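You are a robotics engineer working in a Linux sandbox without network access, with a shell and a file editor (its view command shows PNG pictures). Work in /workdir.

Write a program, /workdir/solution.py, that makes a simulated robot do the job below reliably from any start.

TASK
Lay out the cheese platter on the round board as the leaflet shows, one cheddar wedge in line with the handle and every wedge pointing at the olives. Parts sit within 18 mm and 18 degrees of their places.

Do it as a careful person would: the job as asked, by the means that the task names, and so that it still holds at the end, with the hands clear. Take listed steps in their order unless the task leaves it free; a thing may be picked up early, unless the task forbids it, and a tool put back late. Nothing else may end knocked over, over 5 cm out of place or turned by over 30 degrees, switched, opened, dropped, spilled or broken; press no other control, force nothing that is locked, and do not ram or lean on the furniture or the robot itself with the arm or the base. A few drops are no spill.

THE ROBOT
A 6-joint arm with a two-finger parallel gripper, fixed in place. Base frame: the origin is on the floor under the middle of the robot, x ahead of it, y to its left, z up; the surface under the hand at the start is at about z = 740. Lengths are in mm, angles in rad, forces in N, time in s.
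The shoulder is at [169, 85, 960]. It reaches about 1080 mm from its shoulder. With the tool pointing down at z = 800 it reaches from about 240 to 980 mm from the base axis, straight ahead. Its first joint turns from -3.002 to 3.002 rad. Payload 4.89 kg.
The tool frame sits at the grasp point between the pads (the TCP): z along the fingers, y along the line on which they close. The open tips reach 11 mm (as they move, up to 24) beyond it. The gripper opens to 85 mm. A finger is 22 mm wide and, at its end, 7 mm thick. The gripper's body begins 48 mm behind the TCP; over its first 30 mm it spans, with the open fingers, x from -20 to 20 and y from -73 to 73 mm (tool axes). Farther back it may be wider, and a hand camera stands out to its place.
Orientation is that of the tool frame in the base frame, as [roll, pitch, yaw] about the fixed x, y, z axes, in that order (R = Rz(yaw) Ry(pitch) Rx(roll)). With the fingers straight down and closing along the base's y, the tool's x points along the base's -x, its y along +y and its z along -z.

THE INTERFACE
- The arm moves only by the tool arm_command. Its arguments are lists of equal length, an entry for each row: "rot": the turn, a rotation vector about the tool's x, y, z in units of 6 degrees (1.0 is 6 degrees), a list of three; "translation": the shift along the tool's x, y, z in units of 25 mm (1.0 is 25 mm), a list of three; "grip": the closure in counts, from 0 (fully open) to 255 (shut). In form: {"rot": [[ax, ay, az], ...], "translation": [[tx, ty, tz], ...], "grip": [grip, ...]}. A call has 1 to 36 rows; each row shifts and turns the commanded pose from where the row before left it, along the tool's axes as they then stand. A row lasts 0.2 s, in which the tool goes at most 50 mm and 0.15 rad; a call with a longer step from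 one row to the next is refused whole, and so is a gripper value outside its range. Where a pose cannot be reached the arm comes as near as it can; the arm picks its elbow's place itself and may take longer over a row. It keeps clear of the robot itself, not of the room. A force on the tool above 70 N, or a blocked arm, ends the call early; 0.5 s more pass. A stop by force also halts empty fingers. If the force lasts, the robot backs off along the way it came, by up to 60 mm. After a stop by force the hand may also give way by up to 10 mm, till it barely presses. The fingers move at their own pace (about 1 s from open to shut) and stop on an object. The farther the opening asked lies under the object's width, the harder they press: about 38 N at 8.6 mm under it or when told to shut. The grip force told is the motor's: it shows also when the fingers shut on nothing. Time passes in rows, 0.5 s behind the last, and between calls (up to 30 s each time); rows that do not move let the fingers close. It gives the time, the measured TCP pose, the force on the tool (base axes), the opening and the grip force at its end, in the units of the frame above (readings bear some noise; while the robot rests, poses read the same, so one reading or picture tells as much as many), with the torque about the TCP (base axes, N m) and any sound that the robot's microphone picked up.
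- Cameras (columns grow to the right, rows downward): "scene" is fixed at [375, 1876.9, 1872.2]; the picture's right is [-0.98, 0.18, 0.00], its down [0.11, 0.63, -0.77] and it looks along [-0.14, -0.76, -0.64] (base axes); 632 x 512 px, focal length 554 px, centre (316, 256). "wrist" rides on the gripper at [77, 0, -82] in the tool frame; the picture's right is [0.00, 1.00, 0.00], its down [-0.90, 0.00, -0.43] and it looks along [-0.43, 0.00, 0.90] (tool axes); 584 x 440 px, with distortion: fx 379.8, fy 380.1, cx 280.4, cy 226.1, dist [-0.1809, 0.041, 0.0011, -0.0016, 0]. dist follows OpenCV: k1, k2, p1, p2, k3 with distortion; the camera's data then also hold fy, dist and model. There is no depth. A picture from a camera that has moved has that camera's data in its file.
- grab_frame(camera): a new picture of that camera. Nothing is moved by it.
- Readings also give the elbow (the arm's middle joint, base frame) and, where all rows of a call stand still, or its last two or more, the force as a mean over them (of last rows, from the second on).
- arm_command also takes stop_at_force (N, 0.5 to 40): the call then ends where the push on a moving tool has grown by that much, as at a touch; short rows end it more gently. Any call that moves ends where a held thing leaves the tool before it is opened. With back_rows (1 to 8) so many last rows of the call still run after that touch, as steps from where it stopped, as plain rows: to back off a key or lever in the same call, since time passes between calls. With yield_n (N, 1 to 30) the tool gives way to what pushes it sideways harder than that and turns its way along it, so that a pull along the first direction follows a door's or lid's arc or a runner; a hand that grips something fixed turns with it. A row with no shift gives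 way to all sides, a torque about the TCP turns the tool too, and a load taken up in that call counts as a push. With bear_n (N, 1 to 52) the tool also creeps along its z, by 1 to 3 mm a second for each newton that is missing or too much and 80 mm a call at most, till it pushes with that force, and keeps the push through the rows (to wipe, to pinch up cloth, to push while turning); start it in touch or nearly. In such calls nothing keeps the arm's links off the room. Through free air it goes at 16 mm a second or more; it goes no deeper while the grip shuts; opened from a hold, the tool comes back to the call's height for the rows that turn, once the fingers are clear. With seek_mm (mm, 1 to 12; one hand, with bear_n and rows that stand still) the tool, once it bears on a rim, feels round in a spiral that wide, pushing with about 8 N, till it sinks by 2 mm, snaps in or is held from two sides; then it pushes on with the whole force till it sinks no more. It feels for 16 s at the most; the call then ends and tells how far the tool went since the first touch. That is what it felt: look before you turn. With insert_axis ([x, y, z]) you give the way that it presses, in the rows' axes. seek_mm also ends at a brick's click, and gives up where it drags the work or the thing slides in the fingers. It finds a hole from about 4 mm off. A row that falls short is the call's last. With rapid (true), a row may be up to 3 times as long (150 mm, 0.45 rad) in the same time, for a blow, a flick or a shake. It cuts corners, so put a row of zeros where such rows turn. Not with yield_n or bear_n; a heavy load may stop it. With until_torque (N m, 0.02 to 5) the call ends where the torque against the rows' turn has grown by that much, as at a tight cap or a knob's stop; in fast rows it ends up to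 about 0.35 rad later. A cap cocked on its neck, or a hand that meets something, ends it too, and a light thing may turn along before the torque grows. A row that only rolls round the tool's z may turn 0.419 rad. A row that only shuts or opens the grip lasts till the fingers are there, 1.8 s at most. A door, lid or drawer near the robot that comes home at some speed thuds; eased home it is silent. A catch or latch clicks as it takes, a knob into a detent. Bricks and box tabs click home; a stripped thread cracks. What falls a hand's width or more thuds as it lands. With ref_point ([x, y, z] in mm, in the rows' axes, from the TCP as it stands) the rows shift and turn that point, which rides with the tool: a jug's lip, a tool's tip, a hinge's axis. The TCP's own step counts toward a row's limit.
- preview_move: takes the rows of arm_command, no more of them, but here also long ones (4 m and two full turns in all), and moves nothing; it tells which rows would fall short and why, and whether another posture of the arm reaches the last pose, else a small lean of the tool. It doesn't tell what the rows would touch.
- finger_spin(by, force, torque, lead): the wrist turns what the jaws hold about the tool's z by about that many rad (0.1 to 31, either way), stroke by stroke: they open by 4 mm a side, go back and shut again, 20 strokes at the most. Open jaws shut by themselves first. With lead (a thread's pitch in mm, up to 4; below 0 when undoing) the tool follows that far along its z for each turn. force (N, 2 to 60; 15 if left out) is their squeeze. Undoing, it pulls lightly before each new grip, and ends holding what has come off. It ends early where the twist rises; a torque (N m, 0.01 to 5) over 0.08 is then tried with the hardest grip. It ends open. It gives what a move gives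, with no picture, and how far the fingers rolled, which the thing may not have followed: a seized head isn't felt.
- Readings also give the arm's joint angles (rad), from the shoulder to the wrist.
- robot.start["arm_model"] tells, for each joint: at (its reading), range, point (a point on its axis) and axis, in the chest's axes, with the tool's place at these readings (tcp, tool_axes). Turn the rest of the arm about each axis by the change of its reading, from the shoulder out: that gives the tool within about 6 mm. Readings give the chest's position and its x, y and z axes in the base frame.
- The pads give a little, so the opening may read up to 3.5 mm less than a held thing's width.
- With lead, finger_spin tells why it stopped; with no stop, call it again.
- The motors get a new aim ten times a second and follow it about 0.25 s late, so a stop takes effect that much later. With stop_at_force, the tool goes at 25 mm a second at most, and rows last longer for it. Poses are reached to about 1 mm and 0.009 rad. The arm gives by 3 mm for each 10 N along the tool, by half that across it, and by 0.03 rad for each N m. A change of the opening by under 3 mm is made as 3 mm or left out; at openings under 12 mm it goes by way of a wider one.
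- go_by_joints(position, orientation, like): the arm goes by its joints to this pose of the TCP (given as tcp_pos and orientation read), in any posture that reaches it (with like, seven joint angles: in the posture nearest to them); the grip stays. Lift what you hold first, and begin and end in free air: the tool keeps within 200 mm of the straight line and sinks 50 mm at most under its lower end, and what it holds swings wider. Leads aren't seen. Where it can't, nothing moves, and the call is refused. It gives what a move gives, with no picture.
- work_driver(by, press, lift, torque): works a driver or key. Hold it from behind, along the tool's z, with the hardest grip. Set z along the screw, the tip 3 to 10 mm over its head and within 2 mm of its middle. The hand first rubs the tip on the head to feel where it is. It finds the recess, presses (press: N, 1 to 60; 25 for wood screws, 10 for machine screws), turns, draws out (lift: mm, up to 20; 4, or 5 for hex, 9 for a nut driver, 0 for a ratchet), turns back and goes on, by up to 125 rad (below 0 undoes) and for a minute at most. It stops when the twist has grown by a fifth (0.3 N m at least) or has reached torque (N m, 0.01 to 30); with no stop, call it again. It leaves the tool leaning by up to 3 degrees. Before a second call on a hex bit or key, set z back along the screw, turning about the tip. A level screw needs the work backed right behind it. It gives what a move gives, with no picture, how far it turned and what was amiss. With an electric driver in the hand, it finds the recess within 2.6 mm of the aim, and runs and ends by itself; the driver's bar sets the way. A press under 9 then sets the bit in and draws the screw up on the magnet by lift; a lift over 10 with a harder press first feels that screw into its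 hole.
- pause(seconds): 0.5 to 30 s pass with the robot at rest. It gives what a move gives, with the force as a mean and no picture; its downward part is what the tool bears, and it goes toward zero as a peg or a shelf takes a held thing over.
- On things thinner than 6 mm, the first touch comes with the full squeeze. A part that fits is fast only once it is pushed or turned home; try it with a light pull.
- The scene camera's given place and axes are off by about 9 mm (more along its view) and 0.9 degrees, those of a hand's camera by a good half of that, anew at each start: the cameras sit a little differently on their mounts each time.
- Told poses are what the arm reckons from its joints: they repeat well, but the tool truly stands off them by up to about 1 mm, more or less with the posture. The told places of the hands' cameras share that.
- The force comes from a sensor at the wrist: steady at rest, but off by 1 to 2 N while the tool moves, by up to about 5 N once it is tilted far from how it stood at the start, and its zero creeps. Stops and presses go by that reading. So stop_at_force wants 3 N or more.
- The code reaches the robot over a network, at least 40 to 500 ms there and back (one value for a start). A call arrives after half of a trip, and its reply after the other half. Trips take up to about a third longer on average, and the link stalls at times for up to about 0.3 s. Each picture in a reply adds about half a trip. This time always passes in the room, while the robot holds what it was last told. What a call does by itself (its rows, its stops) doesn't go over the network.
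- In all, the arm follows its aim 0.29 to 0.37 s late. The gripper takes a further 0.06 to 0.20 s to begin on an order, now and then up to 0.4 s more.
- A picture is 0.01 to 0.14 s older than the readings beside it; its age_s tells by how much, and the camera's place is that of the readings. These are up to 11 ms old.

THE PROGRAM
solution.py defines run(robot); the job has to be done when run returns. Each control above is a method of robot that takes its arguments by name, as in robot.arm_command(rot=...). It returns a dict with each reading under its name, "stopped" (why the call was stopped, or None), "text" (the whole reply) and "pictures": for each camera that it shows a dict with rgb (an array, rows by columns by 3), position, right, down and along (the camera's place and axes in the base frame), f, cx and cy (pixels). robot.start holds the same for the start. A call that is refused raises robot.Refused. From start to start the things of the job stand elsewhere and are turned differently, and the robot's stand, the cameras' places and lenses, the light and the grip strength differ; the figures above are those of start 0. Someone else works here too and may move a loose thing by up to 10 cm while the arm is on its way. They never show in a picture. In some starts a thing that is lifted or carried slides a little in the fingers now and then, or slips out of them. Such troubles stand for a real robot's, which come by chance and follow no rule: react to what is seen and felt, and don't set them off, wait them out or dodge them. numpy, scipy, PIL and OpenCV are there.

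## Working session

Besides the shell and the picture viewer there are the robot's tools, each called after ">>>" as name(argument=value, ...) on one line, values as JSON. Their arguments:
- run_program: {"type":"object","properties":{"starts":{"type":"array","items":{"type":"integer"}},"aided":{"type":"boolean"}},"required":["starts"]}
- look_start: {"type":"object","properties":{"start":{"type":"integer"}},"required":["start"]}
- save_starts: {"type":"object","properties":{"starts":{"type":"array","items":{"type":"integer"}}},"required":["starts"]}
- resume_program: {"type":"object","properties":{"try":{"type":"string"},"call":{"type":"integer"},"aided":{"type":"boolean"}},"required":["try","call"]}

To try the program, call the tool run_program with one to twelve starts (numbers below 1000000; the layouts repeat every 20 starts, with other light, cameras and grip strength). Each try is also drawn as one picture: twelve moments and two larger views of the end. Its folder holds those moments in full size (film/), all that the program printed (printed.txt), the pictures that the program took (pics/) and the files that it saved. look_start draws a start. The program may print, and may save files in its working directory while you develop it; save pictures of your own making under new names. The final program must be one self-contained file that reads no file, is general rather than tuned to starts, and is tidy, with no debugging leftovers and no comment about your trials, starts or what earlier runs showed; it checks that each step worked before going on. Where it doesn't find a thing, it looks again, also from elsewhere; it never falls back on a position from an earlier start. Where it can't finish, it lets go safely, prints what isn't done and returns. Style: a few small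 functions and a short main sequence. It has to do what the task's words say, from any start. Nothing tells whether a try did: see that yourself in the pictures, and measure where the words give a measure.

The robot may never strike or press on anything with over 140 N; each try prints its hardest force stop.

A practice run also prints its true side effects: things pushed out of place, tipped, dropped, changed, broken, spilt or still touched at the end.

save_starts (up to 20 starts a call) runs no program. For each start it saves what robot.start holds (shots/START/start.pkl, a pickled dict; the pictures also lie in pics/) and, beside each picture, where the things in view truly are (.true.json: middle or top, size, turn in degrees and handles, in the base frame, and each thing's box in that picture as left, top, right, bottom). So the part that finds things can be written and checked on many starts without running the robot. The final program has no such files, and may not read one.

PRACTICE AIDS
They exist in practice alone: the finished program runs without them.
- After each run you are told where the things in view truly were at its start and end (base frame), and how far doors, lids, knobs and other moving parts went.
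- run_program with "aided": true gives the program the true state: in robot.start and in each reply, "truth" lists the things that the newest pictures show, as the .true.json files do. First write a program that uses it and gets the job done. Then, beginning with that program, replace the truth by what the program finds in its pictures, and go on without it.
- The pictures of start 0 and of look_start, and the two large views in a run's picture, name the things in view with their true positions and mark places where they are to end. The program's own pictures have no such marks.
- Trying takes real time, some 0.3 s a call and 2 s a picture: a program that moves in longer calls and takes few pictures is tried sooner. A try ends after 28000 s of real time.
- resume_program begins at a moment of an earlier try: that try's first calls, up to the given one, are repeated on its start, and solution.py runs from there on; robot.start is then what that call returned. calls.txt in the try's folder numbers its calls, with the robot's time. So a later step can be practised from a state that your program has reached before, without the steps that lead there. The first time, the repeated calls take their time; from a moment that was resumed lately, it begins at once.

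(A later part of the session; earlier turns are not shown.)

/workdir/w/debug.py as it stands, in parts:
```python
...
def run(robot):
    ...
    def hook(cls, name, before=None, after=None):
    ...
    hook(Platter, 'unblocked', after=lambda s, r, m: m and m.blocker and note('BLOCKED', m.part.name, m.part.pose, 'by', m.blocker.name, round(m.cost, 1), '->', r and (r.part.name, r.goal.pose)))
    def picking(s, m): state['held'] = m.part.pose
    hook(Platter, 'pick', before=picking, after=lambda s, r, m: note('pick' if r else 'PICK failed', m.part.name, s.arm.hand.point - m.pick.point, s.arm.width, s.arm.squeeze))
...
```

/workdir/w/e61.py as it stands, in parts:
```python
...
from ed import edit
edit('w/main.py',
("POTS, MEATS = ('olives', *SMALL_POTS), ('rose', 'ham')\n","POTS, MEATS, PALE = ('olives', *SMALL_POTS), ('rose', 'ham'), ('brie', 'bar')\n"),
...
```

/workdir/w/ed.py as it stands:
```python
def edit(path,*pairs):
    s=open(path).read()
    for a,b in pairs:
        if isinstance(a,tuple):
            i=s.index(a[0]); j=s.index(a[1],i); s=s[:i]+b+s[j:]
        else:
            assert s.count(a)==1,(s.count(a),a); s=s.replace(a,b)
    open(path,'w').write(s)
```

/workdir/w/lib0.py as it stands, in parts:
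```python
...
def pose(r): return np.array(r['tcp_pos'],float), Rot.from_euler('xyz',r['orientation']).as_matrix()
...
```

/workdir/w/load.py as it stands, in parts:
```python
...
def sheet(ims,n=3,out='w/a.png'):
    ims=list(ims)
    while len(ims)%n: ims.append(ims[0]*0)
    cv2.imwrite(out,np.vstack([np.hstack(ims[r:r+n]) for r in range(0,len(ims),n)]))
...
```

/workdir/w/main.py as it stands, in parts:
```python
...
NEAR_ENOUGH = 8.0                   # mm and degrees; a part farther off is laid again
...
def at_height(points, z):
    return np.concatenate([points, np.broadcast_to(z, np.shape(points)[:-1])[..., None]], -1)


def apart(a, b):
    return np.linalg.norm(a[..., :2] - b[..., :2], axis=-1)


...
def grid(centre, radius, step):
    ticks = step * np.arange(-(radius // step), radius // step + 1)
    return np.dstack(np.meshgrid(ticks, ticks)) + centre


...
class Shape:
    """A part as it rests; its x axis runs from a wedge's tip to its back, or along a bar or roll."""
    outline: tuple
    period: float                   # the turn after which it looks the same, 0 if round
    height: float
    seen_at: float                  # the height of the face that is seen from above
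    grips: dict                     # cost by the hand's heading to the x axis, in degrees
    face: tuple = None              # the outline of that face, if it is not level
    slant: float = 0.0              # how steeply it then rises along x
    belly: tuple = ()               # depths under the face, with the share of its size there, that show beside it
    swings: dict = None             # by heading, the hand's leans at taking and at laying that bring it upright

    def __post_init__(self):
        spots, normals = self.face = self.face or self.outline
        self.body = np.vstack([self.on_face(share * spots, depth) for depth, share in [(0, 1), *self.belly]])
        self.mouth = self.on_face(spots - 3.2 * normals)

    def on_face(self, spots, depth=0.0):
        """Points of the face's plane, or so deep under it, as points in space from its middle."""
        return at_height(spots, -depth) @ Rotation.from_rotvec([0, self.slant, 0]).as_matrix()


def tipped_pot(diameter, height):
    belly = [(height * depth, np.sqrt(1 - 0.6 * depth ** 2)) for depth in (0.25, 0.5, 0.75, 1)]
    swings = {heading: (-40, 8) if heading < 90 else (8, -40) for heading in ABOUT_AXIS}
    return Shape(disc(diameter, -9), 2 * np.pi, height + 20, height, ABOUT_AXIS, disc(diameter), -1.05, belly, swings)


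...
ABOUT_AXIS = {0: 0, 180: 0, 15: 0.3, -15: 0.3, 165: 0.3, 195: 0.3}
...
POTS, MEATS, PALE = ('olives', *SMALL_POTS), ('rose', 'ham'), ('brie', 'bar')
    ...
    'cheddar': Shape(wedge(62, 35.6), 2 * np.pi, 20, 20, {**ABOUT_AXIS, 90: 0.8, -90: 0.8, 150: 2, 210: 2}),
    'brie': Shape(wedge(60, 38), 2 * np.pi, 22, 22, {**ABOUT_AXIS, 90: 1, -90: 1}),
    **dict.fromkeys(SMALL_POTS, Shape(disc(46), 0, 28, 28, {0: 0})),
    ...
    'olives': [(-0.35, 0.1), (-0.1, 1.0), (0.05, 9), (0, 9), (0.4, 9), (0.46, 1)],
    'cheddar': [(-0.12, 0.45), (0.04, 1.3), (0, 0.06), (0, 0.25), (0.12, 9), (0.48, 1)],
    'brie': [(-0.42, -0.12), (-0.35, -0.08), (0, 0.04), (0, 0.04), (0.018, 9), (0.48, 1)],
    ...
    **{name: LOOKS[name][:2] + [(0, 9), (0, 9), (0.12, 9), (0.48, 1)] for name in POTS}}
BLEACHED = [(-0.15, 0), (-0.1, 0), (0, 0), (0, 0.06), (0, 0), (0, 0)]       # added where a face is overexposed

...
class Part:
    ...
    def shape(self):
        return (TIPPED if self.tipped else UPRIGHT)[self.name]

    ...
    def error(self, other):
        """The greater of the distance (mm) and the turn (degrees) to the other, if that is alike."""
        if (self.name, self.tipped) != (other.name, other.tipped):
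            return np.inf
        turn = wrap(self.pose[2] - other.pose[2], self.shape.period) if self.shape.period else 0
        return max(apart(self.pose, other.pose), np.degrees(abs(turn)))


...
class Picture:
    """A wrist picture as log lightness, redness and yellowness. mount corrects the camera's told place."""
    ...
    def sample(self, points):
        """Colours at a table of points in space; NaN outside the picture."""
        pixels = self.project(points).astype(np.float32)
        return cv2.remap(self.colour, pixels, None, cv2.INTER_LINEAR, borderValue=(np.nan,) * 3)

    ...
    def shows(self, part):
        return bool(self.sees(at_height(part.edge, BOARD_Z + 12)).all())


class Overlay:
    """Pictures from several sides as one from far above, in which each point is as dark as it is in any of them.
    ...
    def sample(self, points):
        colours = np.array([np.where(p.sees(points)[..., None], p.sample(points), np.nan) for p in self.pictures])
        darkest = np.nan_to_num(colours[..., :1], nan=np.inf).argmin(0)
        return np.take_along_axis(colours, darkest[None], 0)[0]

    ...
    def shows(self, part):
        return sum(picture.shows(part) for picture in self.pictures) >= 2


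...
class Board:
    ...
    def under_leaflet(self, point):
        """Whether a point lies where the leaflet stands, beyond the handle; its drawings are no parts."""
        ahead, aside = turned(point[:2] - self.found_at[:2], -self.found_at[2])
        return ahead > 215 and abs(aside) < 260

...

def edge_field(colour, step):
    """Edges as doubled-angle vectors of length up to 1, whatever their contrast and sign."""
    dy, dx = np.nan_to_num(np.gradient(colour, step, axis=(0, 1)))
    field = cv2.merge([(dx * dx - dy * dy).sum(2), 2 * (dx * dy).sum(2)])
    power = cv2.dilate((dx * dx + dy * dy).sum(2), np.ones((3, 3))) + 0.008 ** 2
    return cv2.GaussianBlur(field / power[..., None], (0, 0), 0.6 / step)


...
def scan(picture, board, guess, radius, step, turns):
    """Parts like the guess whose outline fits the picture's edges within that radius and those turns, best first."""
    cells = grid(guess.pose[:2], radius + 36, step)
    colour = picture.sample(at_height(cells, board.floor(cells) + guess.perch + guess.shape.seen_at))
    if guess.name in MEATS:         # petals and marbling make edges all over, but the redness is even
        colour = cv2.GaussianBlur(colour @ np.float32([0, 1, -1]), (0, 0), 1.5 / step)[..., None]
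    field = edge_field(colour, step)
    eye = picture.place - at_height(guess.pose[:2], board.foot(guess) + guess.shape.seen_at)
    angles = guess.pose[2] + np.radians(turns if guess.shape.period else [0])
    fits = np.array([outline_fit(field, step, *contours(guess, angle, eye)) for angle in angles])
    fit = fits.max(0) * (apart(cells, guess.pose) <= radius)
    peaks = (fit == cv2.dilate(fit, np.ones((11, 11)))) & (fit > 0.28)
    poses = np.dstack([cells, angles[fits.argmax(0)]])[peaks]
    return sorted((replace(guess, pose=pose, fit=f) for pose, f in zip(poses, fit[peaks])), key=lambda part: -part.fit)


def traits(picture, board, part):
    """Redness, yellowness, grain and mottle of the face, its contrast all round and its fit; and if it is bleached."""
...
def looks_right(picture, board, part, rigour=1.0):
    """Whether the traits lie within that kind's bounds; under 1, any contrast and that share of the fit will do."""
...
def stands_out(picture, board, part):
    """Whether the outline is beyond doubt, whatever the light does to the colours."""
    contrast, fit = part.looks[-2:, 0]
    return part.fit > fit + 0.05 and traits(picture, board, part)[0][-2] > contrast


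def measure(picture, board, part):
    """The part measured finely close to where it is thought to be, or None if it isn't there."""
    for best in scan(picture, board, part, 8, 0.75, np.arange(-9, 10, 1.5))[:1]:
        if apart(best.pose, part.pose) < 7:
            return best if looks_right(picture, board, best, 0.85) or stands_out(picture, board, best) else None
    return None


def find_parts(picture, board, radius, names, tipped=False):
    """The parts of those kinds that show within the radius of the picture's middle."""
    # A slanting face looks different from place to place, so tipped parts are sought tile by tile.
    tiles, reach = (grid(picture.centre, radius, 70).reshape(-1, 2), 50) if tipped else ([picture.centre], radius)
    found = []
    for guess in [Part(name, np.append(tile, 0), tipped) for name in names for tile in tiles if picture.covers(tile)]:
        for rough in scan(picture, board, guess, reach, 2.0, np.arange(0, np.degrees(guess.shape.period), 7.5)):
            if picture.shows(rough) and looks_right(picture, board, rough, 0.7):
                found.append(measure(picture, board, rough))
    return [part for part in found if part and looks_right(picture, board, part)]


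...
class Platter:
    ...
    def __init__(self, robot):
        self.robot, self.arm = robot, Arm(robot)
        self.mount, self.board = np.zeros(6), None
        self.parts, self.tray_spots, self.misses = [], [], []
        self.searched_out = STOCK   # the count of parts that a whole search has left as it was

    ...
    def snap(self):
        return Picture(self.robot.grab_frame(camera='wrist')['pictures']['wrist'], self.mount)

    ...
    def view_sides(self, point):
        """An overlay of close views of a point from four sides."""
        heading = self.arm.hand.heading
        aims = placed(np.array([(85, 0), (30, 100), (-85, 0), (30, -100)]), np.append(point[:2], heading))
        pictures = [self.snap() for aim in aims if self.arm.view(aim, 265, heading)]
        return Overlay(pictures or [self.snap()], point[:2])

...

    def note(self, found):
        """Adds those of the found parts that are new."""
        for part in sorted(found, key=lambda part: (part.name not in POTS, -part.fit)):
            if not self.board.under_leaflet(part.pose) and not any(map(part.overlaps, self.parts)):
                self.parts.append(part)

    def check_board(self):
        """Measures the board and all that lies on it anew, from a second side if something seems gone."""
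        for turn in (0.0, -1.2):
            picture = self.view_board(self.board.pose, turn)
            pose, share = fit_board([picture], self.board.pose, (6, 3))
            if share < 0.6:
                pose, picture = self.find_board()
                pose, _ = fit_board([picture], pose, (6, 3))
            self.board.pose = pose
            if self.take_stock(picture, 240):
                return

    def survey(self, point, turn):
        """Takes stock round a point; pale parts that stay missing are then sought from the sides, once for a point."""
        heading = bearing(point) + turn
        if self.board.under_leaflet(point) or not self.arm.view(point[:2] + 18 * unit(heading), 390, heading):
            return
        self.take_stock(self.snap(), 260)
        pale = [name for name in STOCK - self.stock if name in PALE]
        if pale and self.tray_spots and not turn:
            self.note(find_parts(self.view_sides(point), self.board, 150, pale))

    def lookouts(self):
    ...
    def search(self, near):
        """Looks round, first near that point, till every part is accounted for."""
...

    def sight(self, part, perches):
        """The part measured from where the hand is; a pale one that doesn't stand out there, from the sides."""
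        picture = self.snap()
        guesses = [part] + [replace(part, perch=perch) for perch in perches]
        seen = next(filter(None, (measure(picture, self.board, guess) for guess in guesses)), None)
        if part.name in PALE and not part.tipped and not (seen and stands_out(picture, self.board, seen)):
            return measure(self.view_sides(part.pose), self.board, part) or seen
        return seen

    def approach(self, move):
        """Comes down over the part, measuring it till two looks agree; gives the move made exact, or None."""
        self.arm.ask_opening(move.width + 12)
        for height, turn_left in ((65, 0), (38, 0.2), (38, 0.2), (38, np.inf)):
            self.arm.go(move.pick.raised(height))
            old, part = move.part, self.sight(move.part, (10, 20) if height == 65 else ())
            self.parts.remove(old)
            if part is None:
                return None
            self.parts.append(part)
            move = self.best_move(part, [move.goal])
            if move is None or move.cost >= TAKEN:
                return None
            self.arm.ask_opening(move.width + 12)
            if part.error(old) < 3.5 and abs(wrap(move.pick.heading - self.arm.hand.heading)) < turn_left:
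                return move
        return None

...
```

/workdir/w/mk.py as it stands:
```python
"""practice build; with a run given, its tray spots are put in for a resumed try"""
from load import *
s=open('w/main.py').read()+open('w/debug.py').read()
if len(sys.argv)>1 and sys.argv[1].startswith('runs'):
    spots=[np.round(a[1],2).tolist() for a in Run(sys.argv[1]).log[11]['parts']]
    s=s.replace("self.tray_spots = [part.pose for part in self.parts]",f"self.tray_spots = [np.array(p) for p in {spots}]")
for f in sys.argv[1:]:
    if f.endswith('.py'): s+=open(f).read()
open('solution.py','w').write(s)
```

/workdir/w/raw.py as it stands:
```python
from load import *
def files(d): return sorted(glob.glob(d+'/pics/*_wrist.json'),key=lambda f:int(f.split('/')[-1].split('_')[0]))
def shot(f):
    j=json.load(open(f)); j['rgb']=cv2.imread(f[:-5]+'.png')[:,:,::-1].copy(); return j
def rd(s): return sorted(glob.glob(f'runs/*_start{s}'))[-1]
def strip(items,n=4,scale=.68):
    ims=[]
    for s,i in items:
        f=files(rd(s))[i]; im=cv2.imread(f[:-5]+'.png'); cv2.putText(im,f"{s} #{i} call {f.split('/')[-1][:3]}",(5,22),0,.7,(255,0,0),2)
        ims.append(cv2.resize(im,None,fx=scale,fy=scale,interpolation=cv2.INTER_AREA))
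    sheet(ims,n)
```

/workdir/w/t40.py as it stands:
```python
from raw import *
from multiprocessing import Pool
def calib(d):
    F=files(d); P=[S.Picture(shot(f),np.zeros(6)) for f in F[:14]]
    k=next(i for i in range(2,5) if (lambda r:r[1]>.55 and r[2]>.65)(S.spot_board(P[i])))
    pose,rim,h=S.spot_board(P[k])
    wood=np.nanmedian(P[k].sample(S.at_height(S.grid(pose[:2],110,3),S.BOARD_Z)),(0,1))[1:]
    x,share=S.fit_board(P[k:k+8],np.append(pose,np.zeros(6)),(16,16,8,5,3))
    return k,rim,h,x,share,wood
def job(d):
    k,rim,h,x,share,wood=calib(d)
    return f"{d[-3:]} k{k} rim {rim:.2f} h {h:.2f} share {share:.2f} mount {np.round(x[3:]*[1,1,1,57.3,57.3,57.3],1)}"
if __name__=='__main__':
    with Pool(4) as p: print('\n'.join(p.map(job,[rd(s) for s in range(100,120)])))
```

View /workdir/w/a.png

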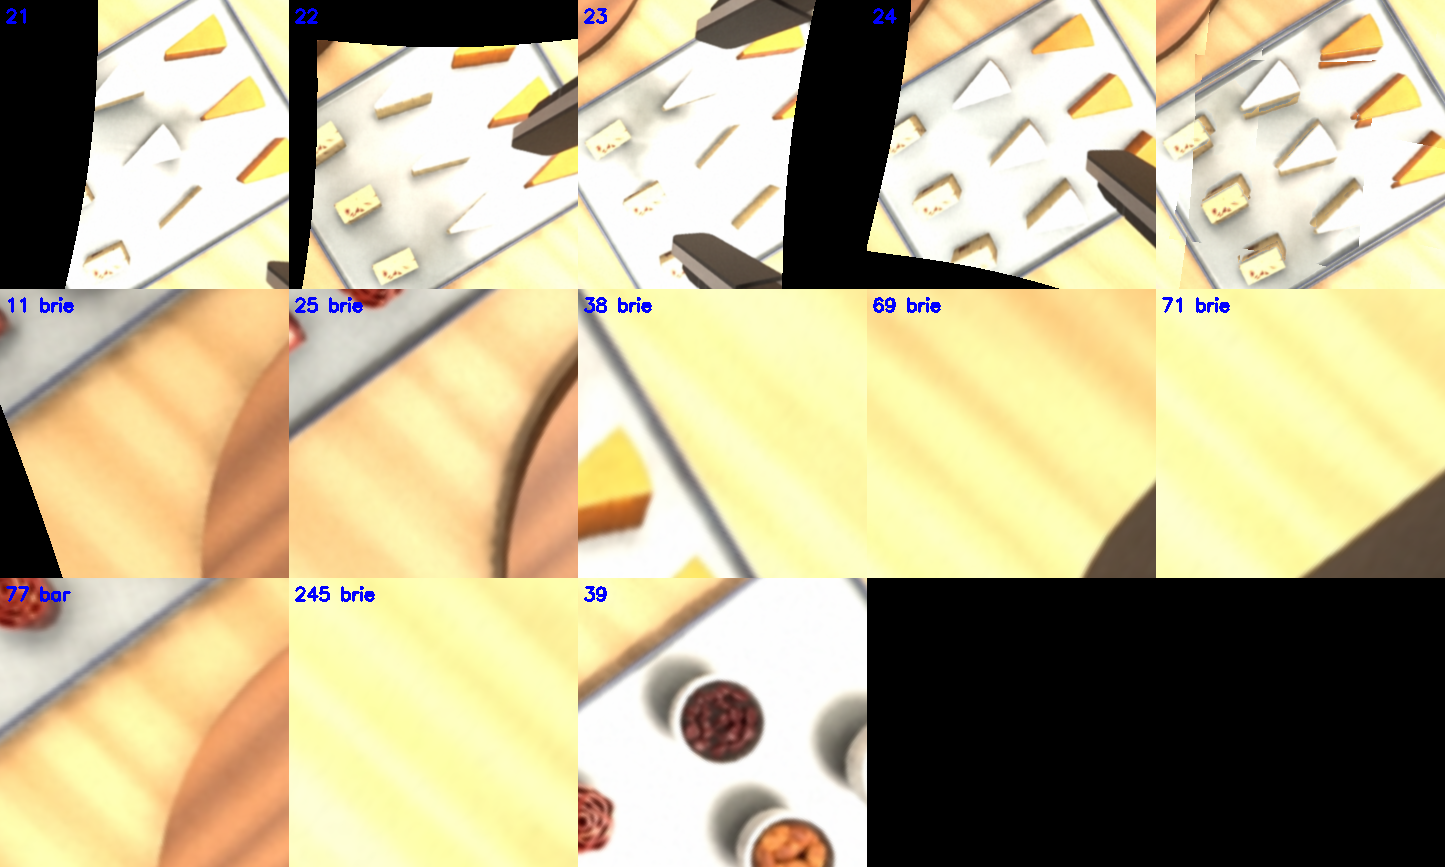

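```bash
cd /workdir; export OMP_NUM_THREADS=1 OPENBLAS_NUM_THREADS=1; cat > w/e62.py <<'E'
import sys; sys.path.insert(0,'w')
from ed import edit
edit('w/main.py',
('''def edge_field(colour, step):
    """Edges as doubled-angle vectors of length up to 1, whatever their contrast and sign."""''','''def edge_field(colour, step, faint):
    """Edges as doubled-angle vectors of length up to 1, whatever their sign; they fade under a faint slope."""'''),
("np.ones((3, 3))) + 0.008 ** 2","np.ones((3, 3))) + faint ** 2"),
("    field = edge_field(colour, step)\n","    field = edge_field(colour, step, guess.shape.faint)\n"),
("""    swings: dict = None ""","""    faint: float = 0.02             # per mm, the change of colour that its edges have and wood grain has not
    swings: dict = None """),
("-1.05, belly, swings)","-1.05, belly,\n                 swings=swings)"),
("{**ABOUT_AXIS, 90: 1, -90: 1}),","{**ABOUT_AXIS, 90: 1, -90: 1}, faint=0.008),"),
('''        return sum(picture.shows(part) for picture in self.pictures) >= 2''','''        return any(picture.shows(part) for picture in self.pictures)'''),
("BLEACHED = [(-0.15, 0), (-0.1, 0),","BLEACHED = [(-0.35, 0), (-0.1, 0),"))
E
python w/e62.py; grep -l "TIPPED" runs/*/log.txt | head -40; grep -h "TIPPED" runs/*/log.txt | cut -c1-70 | head -40; cat w/load.py | head -40
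```

```text
runs/021_start29/log.txt
runs/022_start29/log.txt
runs/023_start24/log.txt
runs/024_start24/log.txt
runs/027_start29/log.txt
runs/031_start56/log.txt
1199.8 #28 TIPPED almonds [ 379.7 -412.6   16.5] d [ 0.8 -0.8  4.5] fi
1523.4 #50 TIPPED almonds [ 478.5 -323.7   10.5] d [ 0.8 -2.2  3. ] fi
 350.0 #28 TIPPED cheddar [935.2 126.9   1.5] d [0. 0. 0.] fit 0.68 pe
 400.6 #32 TIPPED cheddar [954.2 126.2 325.5] d [ 0.8  0.8 -1.5] fit 0
 451.0 #36 TIPPED cheddar [953.1 127.3 325.5] d [ 0.8  0.8 -1.5] fit 0
 498.1 #40 TIPPED cheddar [953.8 126.7 325.5] d [ 0.8  0.8 -1.5] fit 0
 548.5 #44 TIPPED cheddar [953.1 127.8 324. ] d [0.8 0.8 0. ] fit 0.63
 600.6 #48 TIPPED cheddar [952.8 126.3 324. ] d [1.5 0.8 0. ] fit 0.65
 652.5 #52 TIPPED cheddar [953.1 128.1 324. ] d [1.5 0.  0. ] fit 0.65
 703.4 #56 TIPPED cheddar [953.7 126.3 325.5] d [ 1.5  0.8 -1.5] fit 0
 753.1 #60 TIPPED cheddar [952.9 127.6 324. ] d [0.8 0.8 0. ] fit 0.64
 803.7 #64 TIPPED cheddar [954.4 126.2 325.5] d [ 0.8  0.8 -1.5] fit 0
 852.8 #68 TIPPED cheddar [953.8 126.9 325.5] d [ 0.8  0.8 -1.5] fit 0
 902.8 #72 TIPPED cheddar [952.8 127.1 325.5] d [ 0.8  0.8 -1.5] fit 0
 952.6 #76 TIPPED cheddar [954.  127.7 324. ] d [0.8 0.8 0. ] fit 0.64
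1000.9 #80 TIPPED cheddar [954.6 126.5 325.5] d [ 0.8  0.8 -1.5] fit 0
1049.5 #84 TIPPED cheddar [953.  127.2 324. ] d [1.5 0.8 0. ] fit 0.64
1100.6 #88 TIPPED cheddar [953.5 127.5 324. ] d [0.8 0.8 0. ] fit 0.64
 485.1 #34 TIPPED brie [ 677.1 -157.6   16.5] d [-0.8 -0.8  1.5] fit 0
 549.0 #46 TIPPED brie [ 677.9 -157.6   16.5] d [-0.8 -0.8  1.5] fit 0
 627.5 #61 TIPPED brie [ 677.9 -157.6   16.5] d [-0.8 -0.8  1.5] fit 0
 409.4 #17 TIPPED brie [ 676.  -157.8   16.5] d [0.  0.  1.5] fit 0.56
 482.7 #24 TIPPED brie [787.4  14.5 331.5] d [-0.8  0.8  1.5] fit 0.63
 529.7 #28 TIPPED brie [788.2  13.6 330. ] d [0.  0.  1.5] fit 0.62 pe
 575.8 #32 TIPPED brie [788.2  15.4 331.5] d [-0.8  0.8  1.5] fit 0.62
 624.5 #36 TIPPED brie [787.5  13.3 330. ] d [-0.8  0.8  1.5] fit 0.62
 672.6 #40 TIPPED brie [789.2  14.1 330. ] d [-0.8  0.8  1.5] fit 0.61
 720.6 #44 TIPPED brie [788.2  14.5 331.5] d [-0.8  0.8  1.5] fit 0.62
 769.7 #48 TIPPED brie [788.   13.3 330. ] d [-0.8  0.8  3. ] fit 0.62
 818.9 #52 TIPPED brie [787.2  12.9 330. ] d [-0.8  0.8  1.5] fit 0.62
 868.4 #56 TIPPED brie [788.5  13.6 331.5] d [-0.8  0.8  1.5] fit 0.63
 915.9 #60 TIPPED brie [789.5  14.5 333. ] d [-0.8  0.8  1.5] fit 0.62
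 964.0 #64 TIPPED brie [787.1  14.1 331.5] d [-0.8  0.8  1.5] fit 0.62
1012.3 #68 TIPPED brie [788.3  14.2 331.5] d [-0.8  0.   1.5] fit 0.62
1060.9 #72 TIPPED brie [789.1  14.7 331.5] d [-0.8  0.8  1.5] fit 0.62
1108.8 #76 TIPPED brie [788.5  14.1 333. ] d [-0.8  0.8  1.5] fit 0.62
1156.7 #80 TIPPED brie [788.7  13.4 330. ] d [-1.5  0.8  1.5] fit 0.62
 283.9 #25 TIPPED cheddar [935.3 126.2   1.5] d [0.8 0.8 0. ] fit 0.65
 281.9 #35 TIPPED brie [795.6 -95.4 333. ] d [0.  0.8 0. ] fit 0.68 pe
import sys,glob,json,pickle,cv2,numpy as np,warnings
sys.path.insert(0,'w'); warnings.simplefilter('ignore')
import main as S
np.set_printoptions(precision=3,suppress=True,linewidth=170)
class Run:
    def __init__(s,d):
        s.d=d if d.startswith('runs') else sorted(glob.glob(f'runs/*_start{d}'))[-1]
        s.log=pickle.load(open(s.d+'/log.pkl','rb')); s.files=sorted(glob.glob(s.d+'/pics/*_wrist.json'),key=lambda f:int(f.split('/')[-1].split('_')[0]))[-len(s.log):]  # may be gone
    def pic(s,n):
        f=s.files[n-1]; j=json.load(open(f)); j['rgb']=cv2.imread(f[:-5]+'.png')[:,:,::-1].copy()
        e=s.log[n-1]; return S.Picture(j,e['mount']), e['board'] and S.Board(e['board'][0],e['board'][0],e['board'][1]), e
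def sheet(ims,n=3,out='w/a.png'):
    ims=list(ims)
    while len(ims)%n: ims.append(ims[0]*0)
    cv2.imwrite(out,np.vstack([np.hstack(ims[r:r+n]) for r in range(0,len(ims),n)]))
def show(r,ns,n=3,scale=1):
    ims=[]
    for i in ns:
        p,b,e=r.pic(i); im=p.shot['rgb'][:,:,::-1].copy()
        for a in e['parts']:
            t=S.Part(*a)
            for q in p.project(S.at_height(t.edge[::3],b.foot(t)+t.shape.seen_at)): cv2.circle(im,tuple(q.astype(int).tolist()),1,(0,255,0),-1)
        cv2.putText(im,f"{i} {e['tag']}",(5,20),0,.6,(255,0,0),2); ims.append(cv2.resize(im,None,fx=scale,fy=scale,interpolation=cv2.INTER_AREA))
    sheet(ims,n)
```

```bash
cd /workdir; export OMP_NUM_THREADS=1 OPENBLAS_NUM_THREADS=1; cat > w/t62.py <<'E'
from t40 import *
import os,re
from collections import defaultdict
R=defaultdict(list)
def test(tag,pic,b,q):
    out=[]
    for f in (.008,.014,.02,.03):
        q.shape.faint=f; m=S.scan(pic,b,q,8,.75,np.arange(-9,10,1.5))[:1]; out.append(m[0].fit if m else 0)
    R[tag].append(out)
for d in 'runs/021_start29 runs/023_start24 runs/024_start24 runs/027_start29 runs/031_start56'.split():
    r=Run(d)
    if len(r.files)<len(r.log): print(d,'gone'); continue
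    for line in [l for l in open(d+'/log.txt') if 'TIPPED' in l][:2]:
        n=int(re.search(r'#(\d+)',line)[1]); name=line.split()[3]; pose=np.array(re.search(r'\[(.*?)\]',line)[1].split(),float)*[1,1,np.pi/180]
        q=S.Part(name,pose,True)
        for i in range(max(n-8,1),n+1):
            pic,b,e=r.pic(i)
            if b and pic.shows(q) and S.apart(q.pose,pic.centre)<240: test((d[5:],name,tuple(pose[:2].round(-1)),'far' if pic.place[2]>1000 else 'near'),pic,b,q)
d='runs/054_start120919'; L=pickle.load(open(d+'/log.pkl','rb')); F=files(d)[1:]; mount=L[-1]['mount']; pose,wood=L[-1]['board']; b=S.Board(pose,pose,wood); seen=[]
for i,e in enumerate(L[1:],0):
    for n,p,t in e['parts']:
        if (t or (n=='bar' and p[1]<-200 and p[0]<420)) and all(S.apart(p,s)>15 for s in seen):
            seen.append(p); test(('phantom',n),S.Picture(shot(F[i]),mount),b,S.Part(n,p,t))
for k,v in R.items(): v=np.array(v); v=v[v[:,0]>.45]; print(*k,len(v),*( (v.min(0).round(2),v.max(0).round(2)) if len(v) else ()))
E
python w/t62.py | sed 's/np.float64//g'; python w/t51.py
```

```text
runs/021_start29 gone
runs/023_start24 gone
024_start24 brie ((680.0), (-160.0)) far 2 [0.6  0.6  0.59 0.59] [0.63 0.62 0.62 0.61]
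024_start24 brie ((680.0), (-160.0)) near 4 [0.54 0.54 0.53 0.53] [0.55 0.55 0.55 0.54]
024_start24 brie ((790.0), (10.0)) far 1 [0.65 0.64 0.63 0.6 ] [0.65 0.64 0.63 0.6 ]
024_start24 brie ((790.0), (10.0)) near 2 [0.61 0.6  0.59 0.57] [0.63 0.62 0.62 0.6 ]
027_start29 cheddar ((940.0), (130.0)) far 1 [0.74 0.74 0.74 0.73] [0.74 0.74 0.74 0.73]
027_start29 cheddar ((940.0), (130.0)) near 2 [0.65 0.64 0.64 0.63] [0.67 0.66 0.66 0.65]
031_start56 brie ((800.0), (-100.0)) near 2 [0.66 0.65 0.64 0.63] [0.68 0.68 0.67 0.65]
031_start56 brie ((800.0), (-100.0)) far 1 [0.67 0.66 0.65 0.63] [0.67 0.66 0.65 0.63]
phantom brie 6 [0.5  0.36 0.   0.  ] [0.6  0.44 0.36 0.  ]
phantom bar 1 [0.49 0.39 0.3  0.  ] [0.49 0.39 0.3  0.  ]
1.0 olive 77 rej 0 lost 0 {} -0.15..-0.08 0.58..0.73 0.17..0.29 0.28..0.47 0.81..1.33 0.49..0.66
1.0 chedd 231 rej 0 lost 0 {} -0.31..0.26 0.21..0.79 0.00..0.02 0.01..0.06 0.32..1.11 0.57..0.77
1.0 brie 229 rej 4 lost 4 {'-c': 2, '-f': 4, '+r': 3, '+y': 3} -0.39..0.06 -0.31..0.04 0.00..0.01 0.00..0.06 0.00..0.41 0.00..0.69
1.0 honey 77 rej 2 lost 0 {'-c': 2} -0.20..0.28 0.08..1.03 0.01..0.04 0.11..0.45 -0.30..1.10 0.52..0.71
1.0 almon 77 rej 0 lost 0 {} 0.18..0.25 0.25..0.35 0.07..0.20 0.11..0.18 0.66..1.43 0.55..0.66
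1.0 cranb 76 rej 1 lost 0 {'-c': 1} 0.24..0.38 -0.29..-0.23 0.12..0.43 0.09..0.17 -0.27..1.69 0.53..0.67
1.0 rose 231 rej 0 lost 0 {} 0.36..0.59 -0.14..-0.03 0.08..0.59 0.19..0.47 0.37..0.95 0.56..0.75
1.0 bar 228 rej 5 lost 2 {'-f': 3, '-y': 4, '-c': 2} -0.36..-0.16 -0.31..0.06 0.00..0.02 0.02..0.08 0.01..0.42 0.32..0.68
1.0 ham 231 rej 2 lost 1 {'-f': 2} 0.12..0.48 -0.17..-0.12 0.01..0.05 0.06..0.32 0.17..0.83 0.42..0.64
1.15 olive 77 rej 1 lost 0 {'-f': 1} -0.15..0.05 0.60..0.77 0.17..0.30 0.28..0.49 0.71..1.36 0.42..0.65
1.15 chedd 231 rej 0 lost 0 {} -0.20..0.26 0.17..0.82 0.00..0.02 0.02..0.06 0.33..1.13 0.56..0.77
1.15 brie 229 rej 18 lost 7 {'-c': 14, '-f': 14, '+r': 3, '+y': 3} -0.40..0.12 -0.35..0.04 0.00..0.01 0.00..0.10 0.00..0.45 0.00..0.68
1.15 honey 77 rej 3 lost 0 {'-c': 2, '-f': 2} -0.19..0.28 0.08..1.07 0.01..0.05 0.11..0.49 -0.31..1.13 0.45..0.69
1.15 almon 77 rej 0 lost 0 {} 0.19..0.35 0.26..0.37 0.07..0.20 0.11..0.20 0.57..1.45 0.49..0.66
1.15 cranb 76 rej 2 lost 0 {'-c': 2} 0.25..0.42 -0.29..-0.24 0.12..0.46 0.10..0.17 -0.27..1.72 0.49..0.67
1.15 rose 231 rej 2 lost 0 {'-f': 2} 0.37..0.70 -0.14..-0.02 0.09..0.61 0.19..0.49 0.38..0.97 0.52..0.75
1.15 bar 228 rej 8 lost 3 {'-f': 5, '-y': 6, '-c': 3} -0.39..-0.16 -0.32..0.06 0.00..0.02 0.00..0.09 0.00..0.47 0.00..0.67
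1.15 ham 231 rej 3 lost 2 {'-c': 1, '-f': 3} 0.13..0.53 -0.18..-0.13 0.01..0.05 0.06..0.31 0.07..0.85 0.41..0.64
```

```bash
cd /workdir; export OMP_NUM_THREADS=1 OPENBLAS_NUM_THREADS=1; cat > w/e63.py <<'E'
import sys; sys.path.insert(0,'w')
from ed import edit
edit('w/main.py',
("""    faint: float = 0.02             # per mm, the change of colour that its edges have and wood grain has not
""",""),
("-1.05, belly,\n                 swings=swings)","-1.05, belly, swings)"),
("{**ABOUT_AXIS, 90: 1, -90: 1}, faint=0.008),","{**ABOUT_AXIS, 90: 1, -90: 1}),"),
("    field = edge_field(colour, step, guess.shape.faint)\n",
"""    like_wood = guess.tipped or guess.name in ('cheddar', 'bar')        # so its soft grain must not count as edges
    field = edge_field(colour, step, 0.02 if like_wood else 0.008)
"""),
("whatever their sign; they fade under a faint slope.","whatever their sign; short under a faint change per mm."),
("def find_parts(picture, board, radius, names, tipped=False):","def find_parts(picture, board, radius, names, tipped=False, rigour=1.0):"),
("if part and looks_right(picture, board, part)]","if part and looks_right(picture, board, part, rigour)]"),
("        self.parts, self.tray_spots, self.misses = [], [], []\n","""        self.parts, self.tray_spots = [], []
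        self.misses = []            # grasps that came to nothing
        self.mirages = []           # parts that were not there when looked at closely
"""),
(('''    def note(self, found):''','''    def check_board'''),
'''    def is_new(self, part):
        refuted = sum(part.error(mirage) < 2 * NEAR_ENOUGH for mirage in self.mirages) > 2
        return not (refuted or self.board.under_leaflet(part.pose) or any(map(part.overlaps, self.parts)))

    def note(self, found):
        for part in sorted(found, key=lambda part: (part.name not in POTS, -part.fit)):
            if self.is_new(part):
                self.parts.append(part)

'''),
('''            self.note(find_parts(self.view_sides(point), self.board, 150, pale))
''','''            for hint in filter(self.is_new, find_parts(self.view_sides(point), self.board, 150, pale, rigour=0.8)):
                self.note(find_parts(self.view_sides(hint.pose), self.board, 20, [hint.name]))
'''),
('''            if part is None:
                return None
''','''            if part is None:
                self.mirages.append(old)
                return None
'''))
E
python w/e63.py; cat > w/t63.py <<'E'
from t40 import *
np.set_printoptions(precision=3,suppress=True,linewidth=200)
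C=pickle.load(open('w/cache.pkl','rb')); k,x,wood,parts=C['runs/047_start120919']; b=S.Board(x[:3],x[:3],wood)
F=files('runs/053_start120919')[-4:]; pic=S.Overlay([S.Picture(shot(f),x[3:]) for f in F],np.array([347.,-398]))
for n,px,py in (('olives',414.5,-450),('honey',408.9,-355),('almonds',355,-407.6),('cranberries',321,-474.6)):
    q=S.Part(n,np.array([px,py,0.]))
    for m in S.scan(pic,b,q,8,.75,[0])[:1]: print(n,m.pose-q.pose,S.traits(pic,b,m),bool(S.measure(pic,b,q)))
F=files('runs/054_start120919')[1:]; pic=S.Overlay([S.Picture(shot(f),x[3:]) for f in F[21:25]],np.array([806.,82.6]))
print([(p.name,p.pose.round(1),round(float(p.fit),2)) for p in S.find_parts(pic,b,150,S.PALE,rigour=.8)])
E
python w/t63.py; python w/t51.py | head -9; python - <<'E'
import pickle
for r in pickle.load(open('w/rows51.pkl','rb')):
    if r[1]==1 and not r[6]: print(r[0],r[2],r[3],r[4].round(2),r[5],r[7],r[8])
E
```

```text
olives [ 0.   -0.75  0.  ] (array([-0.072,  0.676,  0.299,  0.408,  1.113,  0.585], dtype=float32), np.False_) True
honey [0.   0.75 0.  ] (array([0.297, 1.178, 0.025, 0.427, 0.912, 0.577], dtype=float32), np.False_) True
almonds [0.   0.75 0.  ] (array([0.258, 0.31 , 0.193, 0.175, 1.179, 0.568], dtype=float32), np.False_) True
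cranberries [0.   0.75 0.  ] (array([ 0.35 , -0.247,  0.296,  0.147,  1.444,  0.588], dtype=float32), np.False_) True
[('brie', array([810. ,  91.4,   5.7]), 0.54), ('brie', array([771.2,  28.6,   5.7]), 0.53), ('brie', array([848. , 154.6,   5.8]), 0.43), ('bar', array([728.8, 140.6,   2.6]), 0.52), ('bar', array([766.8, 203.8,   2.7]), 0.52), ('bar', array([690. ,  77.4,   2.6]), 0.45)]
1.0 olive 77 rej 0 lost 0 {} -0.15..-0.08 0.58..0.73 0.17..0.29 0.28..0.47 0.81..1.33 0.50..0.66
1.0 chedd 231 rej 0 lost 0 {} -0.31..0.26 0.21..0.79 0.00..0.02 0.01..0.06 0.32..1.11 0.57..0.77
1.0 brie 229 rej 4 lost 4 {'-c': 2, '-f': 4, '+r': 3, '+y': 3} -0.39..0.06 -0.31..0.04 0.00..0.01 0.00..0.06 0.00..0.41 0.00..0.69
1.0 honey 77 rej 2 lost 0 {'-c': 2} -0.20..0.28 0.08..1.03 0.01..0.04 0.11..0.45 -0.30..1.10 0.53..0.71
1.0 almon 77 rej 0 lost 0 {} 0.18..0.25 0.25..0.35 0.07..0.20 0.11..0.18 0.66..1.43 0.56..0.67
1.0 cranb 76 rej 1 lost 0 {'-c': 1} 0.24..0.38 -0.29..-0.23 0.12..0.43 0.09..0.17 -0.27..1.69 0.53..0.67
1.0 rose 231 rej 0 lost 0 {} 0.35..0.59 -0.14..-0.03 0.08..0.59 0.19..0.47 0.36..0.95 0.58..0.78
1.0 bar 228 rej 5 lost 2 {'-f': 3, '-y': 4, '-c': 2} -0.36..-0.16 -0.31..0.06 0.00..0.02 0.02..0.08 0.01..0.42 0.32..0.68
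1.0 ham 231 rej 1 lost 0 {'-f': 1} 0.12..0.48 -0.17..-0.12 0.01..0.05 0.06..0.32 0.17..0.83 0.44..0.66
118 -1 honey [ 0.25  0.81  0.01  0.31 -0.3   0.57] False True ['-c']
5604 -1 cranberries [ 0.32 -0.27  0.15  0.13 -0.27  0.56] False True ['-c']
120919 10 brie [-0.32 -0.31  0.    0.    0.    0.39] True False ['-c', '-f']
120919 10 bar [-0.32 -0.15  0.01  0.05  0.1   0.47] True True ['-f']
120919 10 bar [-0.32 -0.25  0.    0.04  0.05  0.34] True False ['-y', '-c', '-f']
120919 10 bar [-0.32 -0.31  0.    0.04  0.01  0.32] True False ['-y', '-c', '-f']
120919 -1 brie [-0.1  -0.04  0.01  0.06  0.02  0.  ] True False ['+r', '+y', '-f']
120919 -1 brie [0.04 0.02 0.01 0.03 0.03 0.  ] True False ['+r', '+y', '-f']
120919 -1 brie [0.06 0.04 0.01 0.02 0.02 0.  ] False False ['+r', '+y', '-c', '-f']
120919 -1 honey [-0.2   0.25  0.01  0.45  0.03  0.53] True True ['-c']
120919 -1 bar [-0.32 -0.31  0.    0.06  0.4   0.59] True True ['-y']
120919 -1 bar [-0.32 -0.31  0.    0.06  0.36  0.58] True True ['-y']
120919 -1 ham [ 0.12 -0.15  0.03  0.32  0.17  0.44] True True ['-f']
```

```bash
cd /workdir; export OMP_NUM_THREADS=1 OPENBLAS_NUM_THREADS=1; cat > w/e64.py <<'E'
import sys; sys.path.insert(0,'w')
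from ed import edit
edit('w/main.py',
("BLEACHED = [(-0.35, 0), (-0.1, 0), (0, 0), (0, 0.06), (0, 0), (0, 0)]       #","BLEACHED = [(-0.15, 0), (-0.22, 0), (0, 0), (0, 0.06), (0, 0), (0, 0)]      #"),
("'cheddar': [(-0.12, 0.45), (0.04, 1.3),","'cheddar': [(-0.25, 0.45), (0.1, 1.3),"),
(('''    def sight(self''','''    def approach'''),
'''    def sight(self, part, perches):
        """The part measured from where the hand is, or from the sides if it doesn't show well from there."""
        picture = self.snap()
        guesses = [part] + [replace(part, perch=perch) for perch in perches]
        seen = next(filter(None, (measure(picture, self.board, guess) for guess in guesses)), None)
        if part.tipped or seen and (part.name not in PALE or stands_out(picture, self.board, seen)):
            return seen
        return measure(self.view_sides(part.pose), self.board, part) or seen

'''))
edit('w/debug.py',("    def picking(s, m)","    hook(Platter, 'view_sides', after=lambda s, r, p: note('sides', p, len(r.pictures)))\n    def picking(s, m)"))
E
python w/e64.py; python w/mk.py; awk 'length>120' w/main.py; grep -v "pick \|carry\| check " runs/054_start120919/log.txt | cut -c1-110 | sed 's/oli1 che3 //; s/hon1 alm1 //; s/ ros3//; s/ ham3//' | grep -n "bar" | grep -v survey | tail -12
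```

```text
65: 948.8 #121 PICK failed bar [-0.4 -0.2  0. ] 12.8 0.1
66: 957.5 #122 CHECK bri3*** cra1 bar2 worst ('cheddar', 2.5)
81:1251.0 #156 CHECK bri4*** cra1 bar2 worst ('cheddar', 3.2)
90:1334.6 #169 CHECK bri3** cra1 bar2 worst ('honey', 3.0)
92:1392.1 #178 approach bar [689.9  77.1 147. ] d [0. 0. 0.] fit 0.55 perch 0.0 cost 0.28 w 22.0 lean 0 523
93:1435.3 #185 approach bar [727.4 141.3 150. ] d [ 1.5 -0.8  0. ] fit 0.58 perch 0.0 cost 0.54 w 42.0 lean 0 573
95:1489.4 #193 approach bar [766.8 204.6 154.5] d [-0.8 -0.8  0. ] fit 0.58 perch 0.0 cost 0.61 w 22.0 lean 0 625
98:1550.4 #197 CHECK bri3** cra1 bar4 worst ('cheddar', 2.8)
103:1606.0 #203 CHECK bri4** cra1 bar3 worst ('bar', 3.5)
111:1725.0 #226 approach bar [ 405.7 -242.6   49.5] d [-3.8  0.8 -6. ] fit 0.48 perch 0.0 cost 1.23 w 22.0 lean 0 
112:1734.6 #226 PICK failed bar [ 0.3 -0.1  0.2] 12.5 0.1
113:1743.2 #227 CHECK bri3** cra1 bar2 worst ('honey', 3.2)
```

>>> run_program(starts=[120919])

```text
start 120919: the program ran to its end; ended at 1359 s after 646 calls; force stops 0; side effects: none; picture: runs/055_start120919/film.png
truly, at the start (base frame, mm): round board middle [594.0, -169.0, 748.0], turned -135.0 degrees; small olive bowl middle [416.0, -449.0, 761.0], turned -126.0 degrees; thick cheddar wedge middle [933.0, 105.0, 754.0], turned -31.0 degrees; thick brie wedge middle [849.0, 156.0, 755.0], turned -28.0 degrees; cranberry cheese bar middle [767.0, 205.0, 753.0], turned -116.0 degrees; ham roll middle [283.0, -261.0, 753.0], turned -129.0 degrees; honey pot middle [410.0, -354.0, 758.0], turned -126.0 degrees; salami rose middle [343.0, -305.0, 756.0], turned -126.0 degrees; thick cheddar wedge middle [894.0, 42.0, 754.0], turned -27.0 degrees; thick brie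 wedge middle [811.0, 93.0, 755.0], turned -31.0 degrees; cranberry cheese bar middle [729.0, 142.0, 753.0], turned -120.0 degrees; ham roll middle [240.0, -321.0, 753.0], turned -126.0 degrees; almond pot middle [357.0, -406.0, 758.0], turned -126.0 degrees; salami rose middle [299.0, -364.0, 756.0], turned -76.0 degrees; thick cheddar wedge middle [856.0, -21.0, 754.0], turned -23.0 degrees; thick brie wedge middle [772.0, 29.0, 755.0], turned -34.0 degrees
truly, at the end (base frame, mm): round board middle [594.0, -169.0, 748.0], turned -135.0 degrees; small olive bowl middle [572.0, -149.0, 773.0], turned -96.0 degrees; thick cheddar wedge middle [495.0, -169.0, 766.0], turned -166.0 degrees; thick brie wedge middle [517.0, -95.0, 767.0], turned 135.0 degrees; cranberry cheese bar middle [438.0, -185.0, 765.0], turned -165.0 degrees; ham roll middle [473.0, -50.0, 765.0], turned -45.0 degrees; honey pot middle [691.0, -182.0, 770.0], turned -50.0 degrees; salami rose middle [452.0, -117.0, 768.0], turned -172.0 degrees; thick cheddar wedge middle [592.0, -75.0, 766.0], turned 75.0 degrees; thick brie wedge middle [551.0, -226.0, 767.0], turned -105.0 degrees; cranberry cheese bar middle [671.0, -248.0, 765.0], turned -45.0 degrees; ham roll middle [536.0, -285.0, 765.0], turned -105.0 degrees; almond pot middle [539.0, -30.0, 770.0], turned -38.0 degrees; salami rose middle [602.0, -270.0, 768.0], turned -1.0 degrees; thick cheddar wedge middle [628.0, -205.0, 766.0], turned -46.0 degrees; thick brie wedge middle [647.0, -131.0, 767.0], turned 15.0 degrees
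The platter is laid out.
 449.7 #89 LOST at hover brie [848.2 155.3   5.8]
 456.4 #90 CHECK oli1 che3 bri2 hon1 alm1 cra1 ros3 bar3 ham3 worst ('cheddar', 3.5)
 688.5 #140 LOST at hover brie [727.8 141.5   5.8]
 693.0 #141 CHECK oli1 che3 bri2 hon1 alm1 cra1 ros3 bar2 ham3 worst ('brie', 3.5)
1234.0 #232 CHECK oli1 che3 bri4 hon1 alm1 cra1 ros3 bar3 ham3 worst ('rose', 3.6) 5 events
time 1358.5 cpu 205 pics 246 worst [('rose', 4.0), ('ham', 4.0), ('brie', 3.9)]
```

```bash
cd /workdir; cp w/main.py solution.py; export OMP_NUM_THREADS=1 OPENBLAS_NUM_THREADS=1; grep "brie\|sides\|bar \|CHECK" runs/055_start120919/log.txt | grep -v "survey\| check" | cut -c1-120 | sed 's/oli1 che3 //; s/hon1 alm1 //; s/ ros3//; s/ ham3//' | head -70; cat > w/t64.py <<'E'
from t40 import *
np.set_printoptions(precision=3,suppress=True,linewidth=200)
d='runs/055_start120919'; L=pickle.load(open(d+'/log.pkl','rb')); F=files(d)[1:]
mount=L[-1]['mount']; pose,wood=L[-1]['board']; b=S.Board(pose,pose,wood)
P=lambda i:S.Picture(shot(F[i]),mount)
def rep(pic,q,tag):
    for m in S.scan(pic,b,q,8,.75,np.arange(-9,10,1.5))[:1]:
        t,bl=S.traits(pic,b,m); lo,hi=(m.looks+S.BLEACHED if bl and not q.tipped else m.looks).T
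        print(tag,q.name,q.tipped,pic.shows(q),m.pose.round(1),t,bl,'OUT',np.flatnonzero((t<lo)|(t>hi)))
ims=[]
def crop(pic,c,z,r=145,tag=''):
    col=pic.sample(S.at_height(S.grid(np.array(c[:2],float),r,r/145),z)); Lg,rg,gb=np.moveaxis(col,-1,0)
    g=Lg-(rg-gb)/3; im=np.nan_to_num(np.exp(np.dstack([g-gb,g,g+rg]))-6).clip(0,255).astype(np.uint8)[:289,:289].copy(); cv2.putText(im,tag,(5,22),0,.6,(255,0,0),2); ims.append(im)
for n,q in ((89,(848.2,155.3,5.8)),(140,(727.8,141.5,5.8))):
    q=S.Part('brie',np.array(q)); o=S.Overlay([P(i) for i in range(n-4,n)],q.pose[:2]); rep(o,q,n); rep(P(n-5),q,n-5)
    for i in (n-5,n-4,n-3,n-1): crop(P(i),q.pose,766.,70,str(i))
    crop(o,q.pose,766.,70)
print([ (n,p) for n,p,t in L[233]['parts'] if n=='brie'])
if __name__=='__main__': sheet(ims,5)
E
python w/t64.py
```

```text
  71.5 #16 sides [ 572.4 -150.4   -0.8] 4
 129.9 #25 sides [806.2  82.6] 4
 141.2 #29 sides [809.7  91.8   5.7] 4
 151.6 #33 sides [771.4  28.6   5.7] 4
 163.0 #37 sides [847.4 155.3   5.8] 4
 172.1 #41 sides [728.9 140.6   2.6] 4
 183.3 #45 sides [766.9 204.6   2.7] 4
 323.6 #62 sides [771.4  28.6   5.7] 4
 338.2 #67 sides [770.7  28.6   5.7] 4
 338.2 #67 approach brie [771.4  28.6 325.5] d [ 0.  -0.8  0. ] fit 0.58 perch 0.0 cost 0.09 w 27.9 lean 0 602
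 346.9 #67 pick brie [-0.6 -0.2 -0.3] 25.9 15.8
 378.1 #73 sides [809.7  91.8   5.7] 4
 390.6 #78 sides [808.9  91.8   5.7] 4
 390.6 #78 approach brie [809.7  91.8 328.5] d [-0.8  0.   0. ] fit 0.54 perch 0.0 cost 0.13 w 27.9 lean 0 645
 400.1 #78 pick brie [-0.6  0.6  0.7] 25.6 7.9
 435.8 #84 sides [848.2 155.3   5.8] 4
 449.7 #89 sides [848.2 155.3   5.8] 4
 449.7 #89 LOST at hover brie [848.2 155.3   5.8]
 456.4 #90 CHECK bri2 cra1 bar3 worst ('cheddar', 3.5)
 480.7 #95 sides [839.8 273.5 914.3] 4
 491.4 #99 sides [766.5 204.2   2.7] 4
 548.3 #108 sides [806.2  82.6] 4
 559.2 #112 sides [684.2 140.6   4.5] 4
 569.7 #116 sides [662.7 103.6   0.7] 4
 580.6 #120 sides [728.2 140.6   2.6] 4
 591.6 #124 sides [766.9 203.8   2.7] 4
 653.4 #135 sides [ 338.6 -383.3] 4
 688.5 #140 LOST at hover brie [727.8 141.5   5.8]
 693.0 #141 CHECK bri2 cra1 bar2 worst ('brie', 3.5)
 715.0 #146 sides [730.5 139.7 827.9] 4
 724.9 #150 sides [823.  198.7   5.5] 4
 734.8 #154 sides [766.5 203.7   2.7] 4
 744.6 #158 sides [728.5 140.9   2.6] 4
 791.2 #166 sides [806.2  82.6] 4
 801.2 #170 sides [895.9 100.1   5.8] 4
 810.5 #174 sides [728.9 140.6   2.6] 4
 820.6 #178 sides [766.9 203.8   2.7] 4
 840.0 #184 sides [897.4  99.3   5.8] 4
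 840.0 #184 approach brie [897.4  99.3 331.5] d [0. 0. 0.] fit 0.48 perch 0.0 cost 0.24 w 27.9 lean 0 734
 848.7 #184 pick brie [ 0.7 -0.2  0.2] 25.9 14.2
1072.6 #209 sides [689.7  77.5   2.6] 4
1085.9 #214 sides [689.7  77.5   2.6] 4
1085.9 #214 approach bar [689.7  77.5 147. ] d [0. 0. 0.] fit 0.5 perch 0.0 cost 0.25 w 22.0 lean 0 523
1094.0 #214 pick bar [0.1 0.6 0.1] 21.8 33.6
1125.3 #220 sides [728.2 140.6   2.6] 4
1139.4 #225 sides [728.9 140.6   2.6] 4
1139.4 #225 approach bar [728.2 140.6 151.5] d [ 0.   0.  -1.5] fit 0.49 perch 0.0 cost 0.4 w 22.0 lean 0 572
1148.2 #225 pick bar [-0.1 -0.6  0.7] 21.8 37.5
1173.5 #228 approach bar [766.9 203.8 154.5] d [0. 0. 0.] fit 0.54 perch 0.0 cost 0.62 w 42.0 lean 0 626
1181.1 #228 pick bar [-0.2 -0.2  0.9] 41.6 27.5
1234.0 #232 CHECK bri4 cra1 bar3 worst ('rose', 3.6)
[('brie', array([ 550.556, -225.208,    4.448])), ('brie', array([ 841.557, -117.233,    1.021])), ('brie', array([ 642.818, -132.994,    0.259])), ('brie', array([516.353, -96.244,   2.353]))]
```

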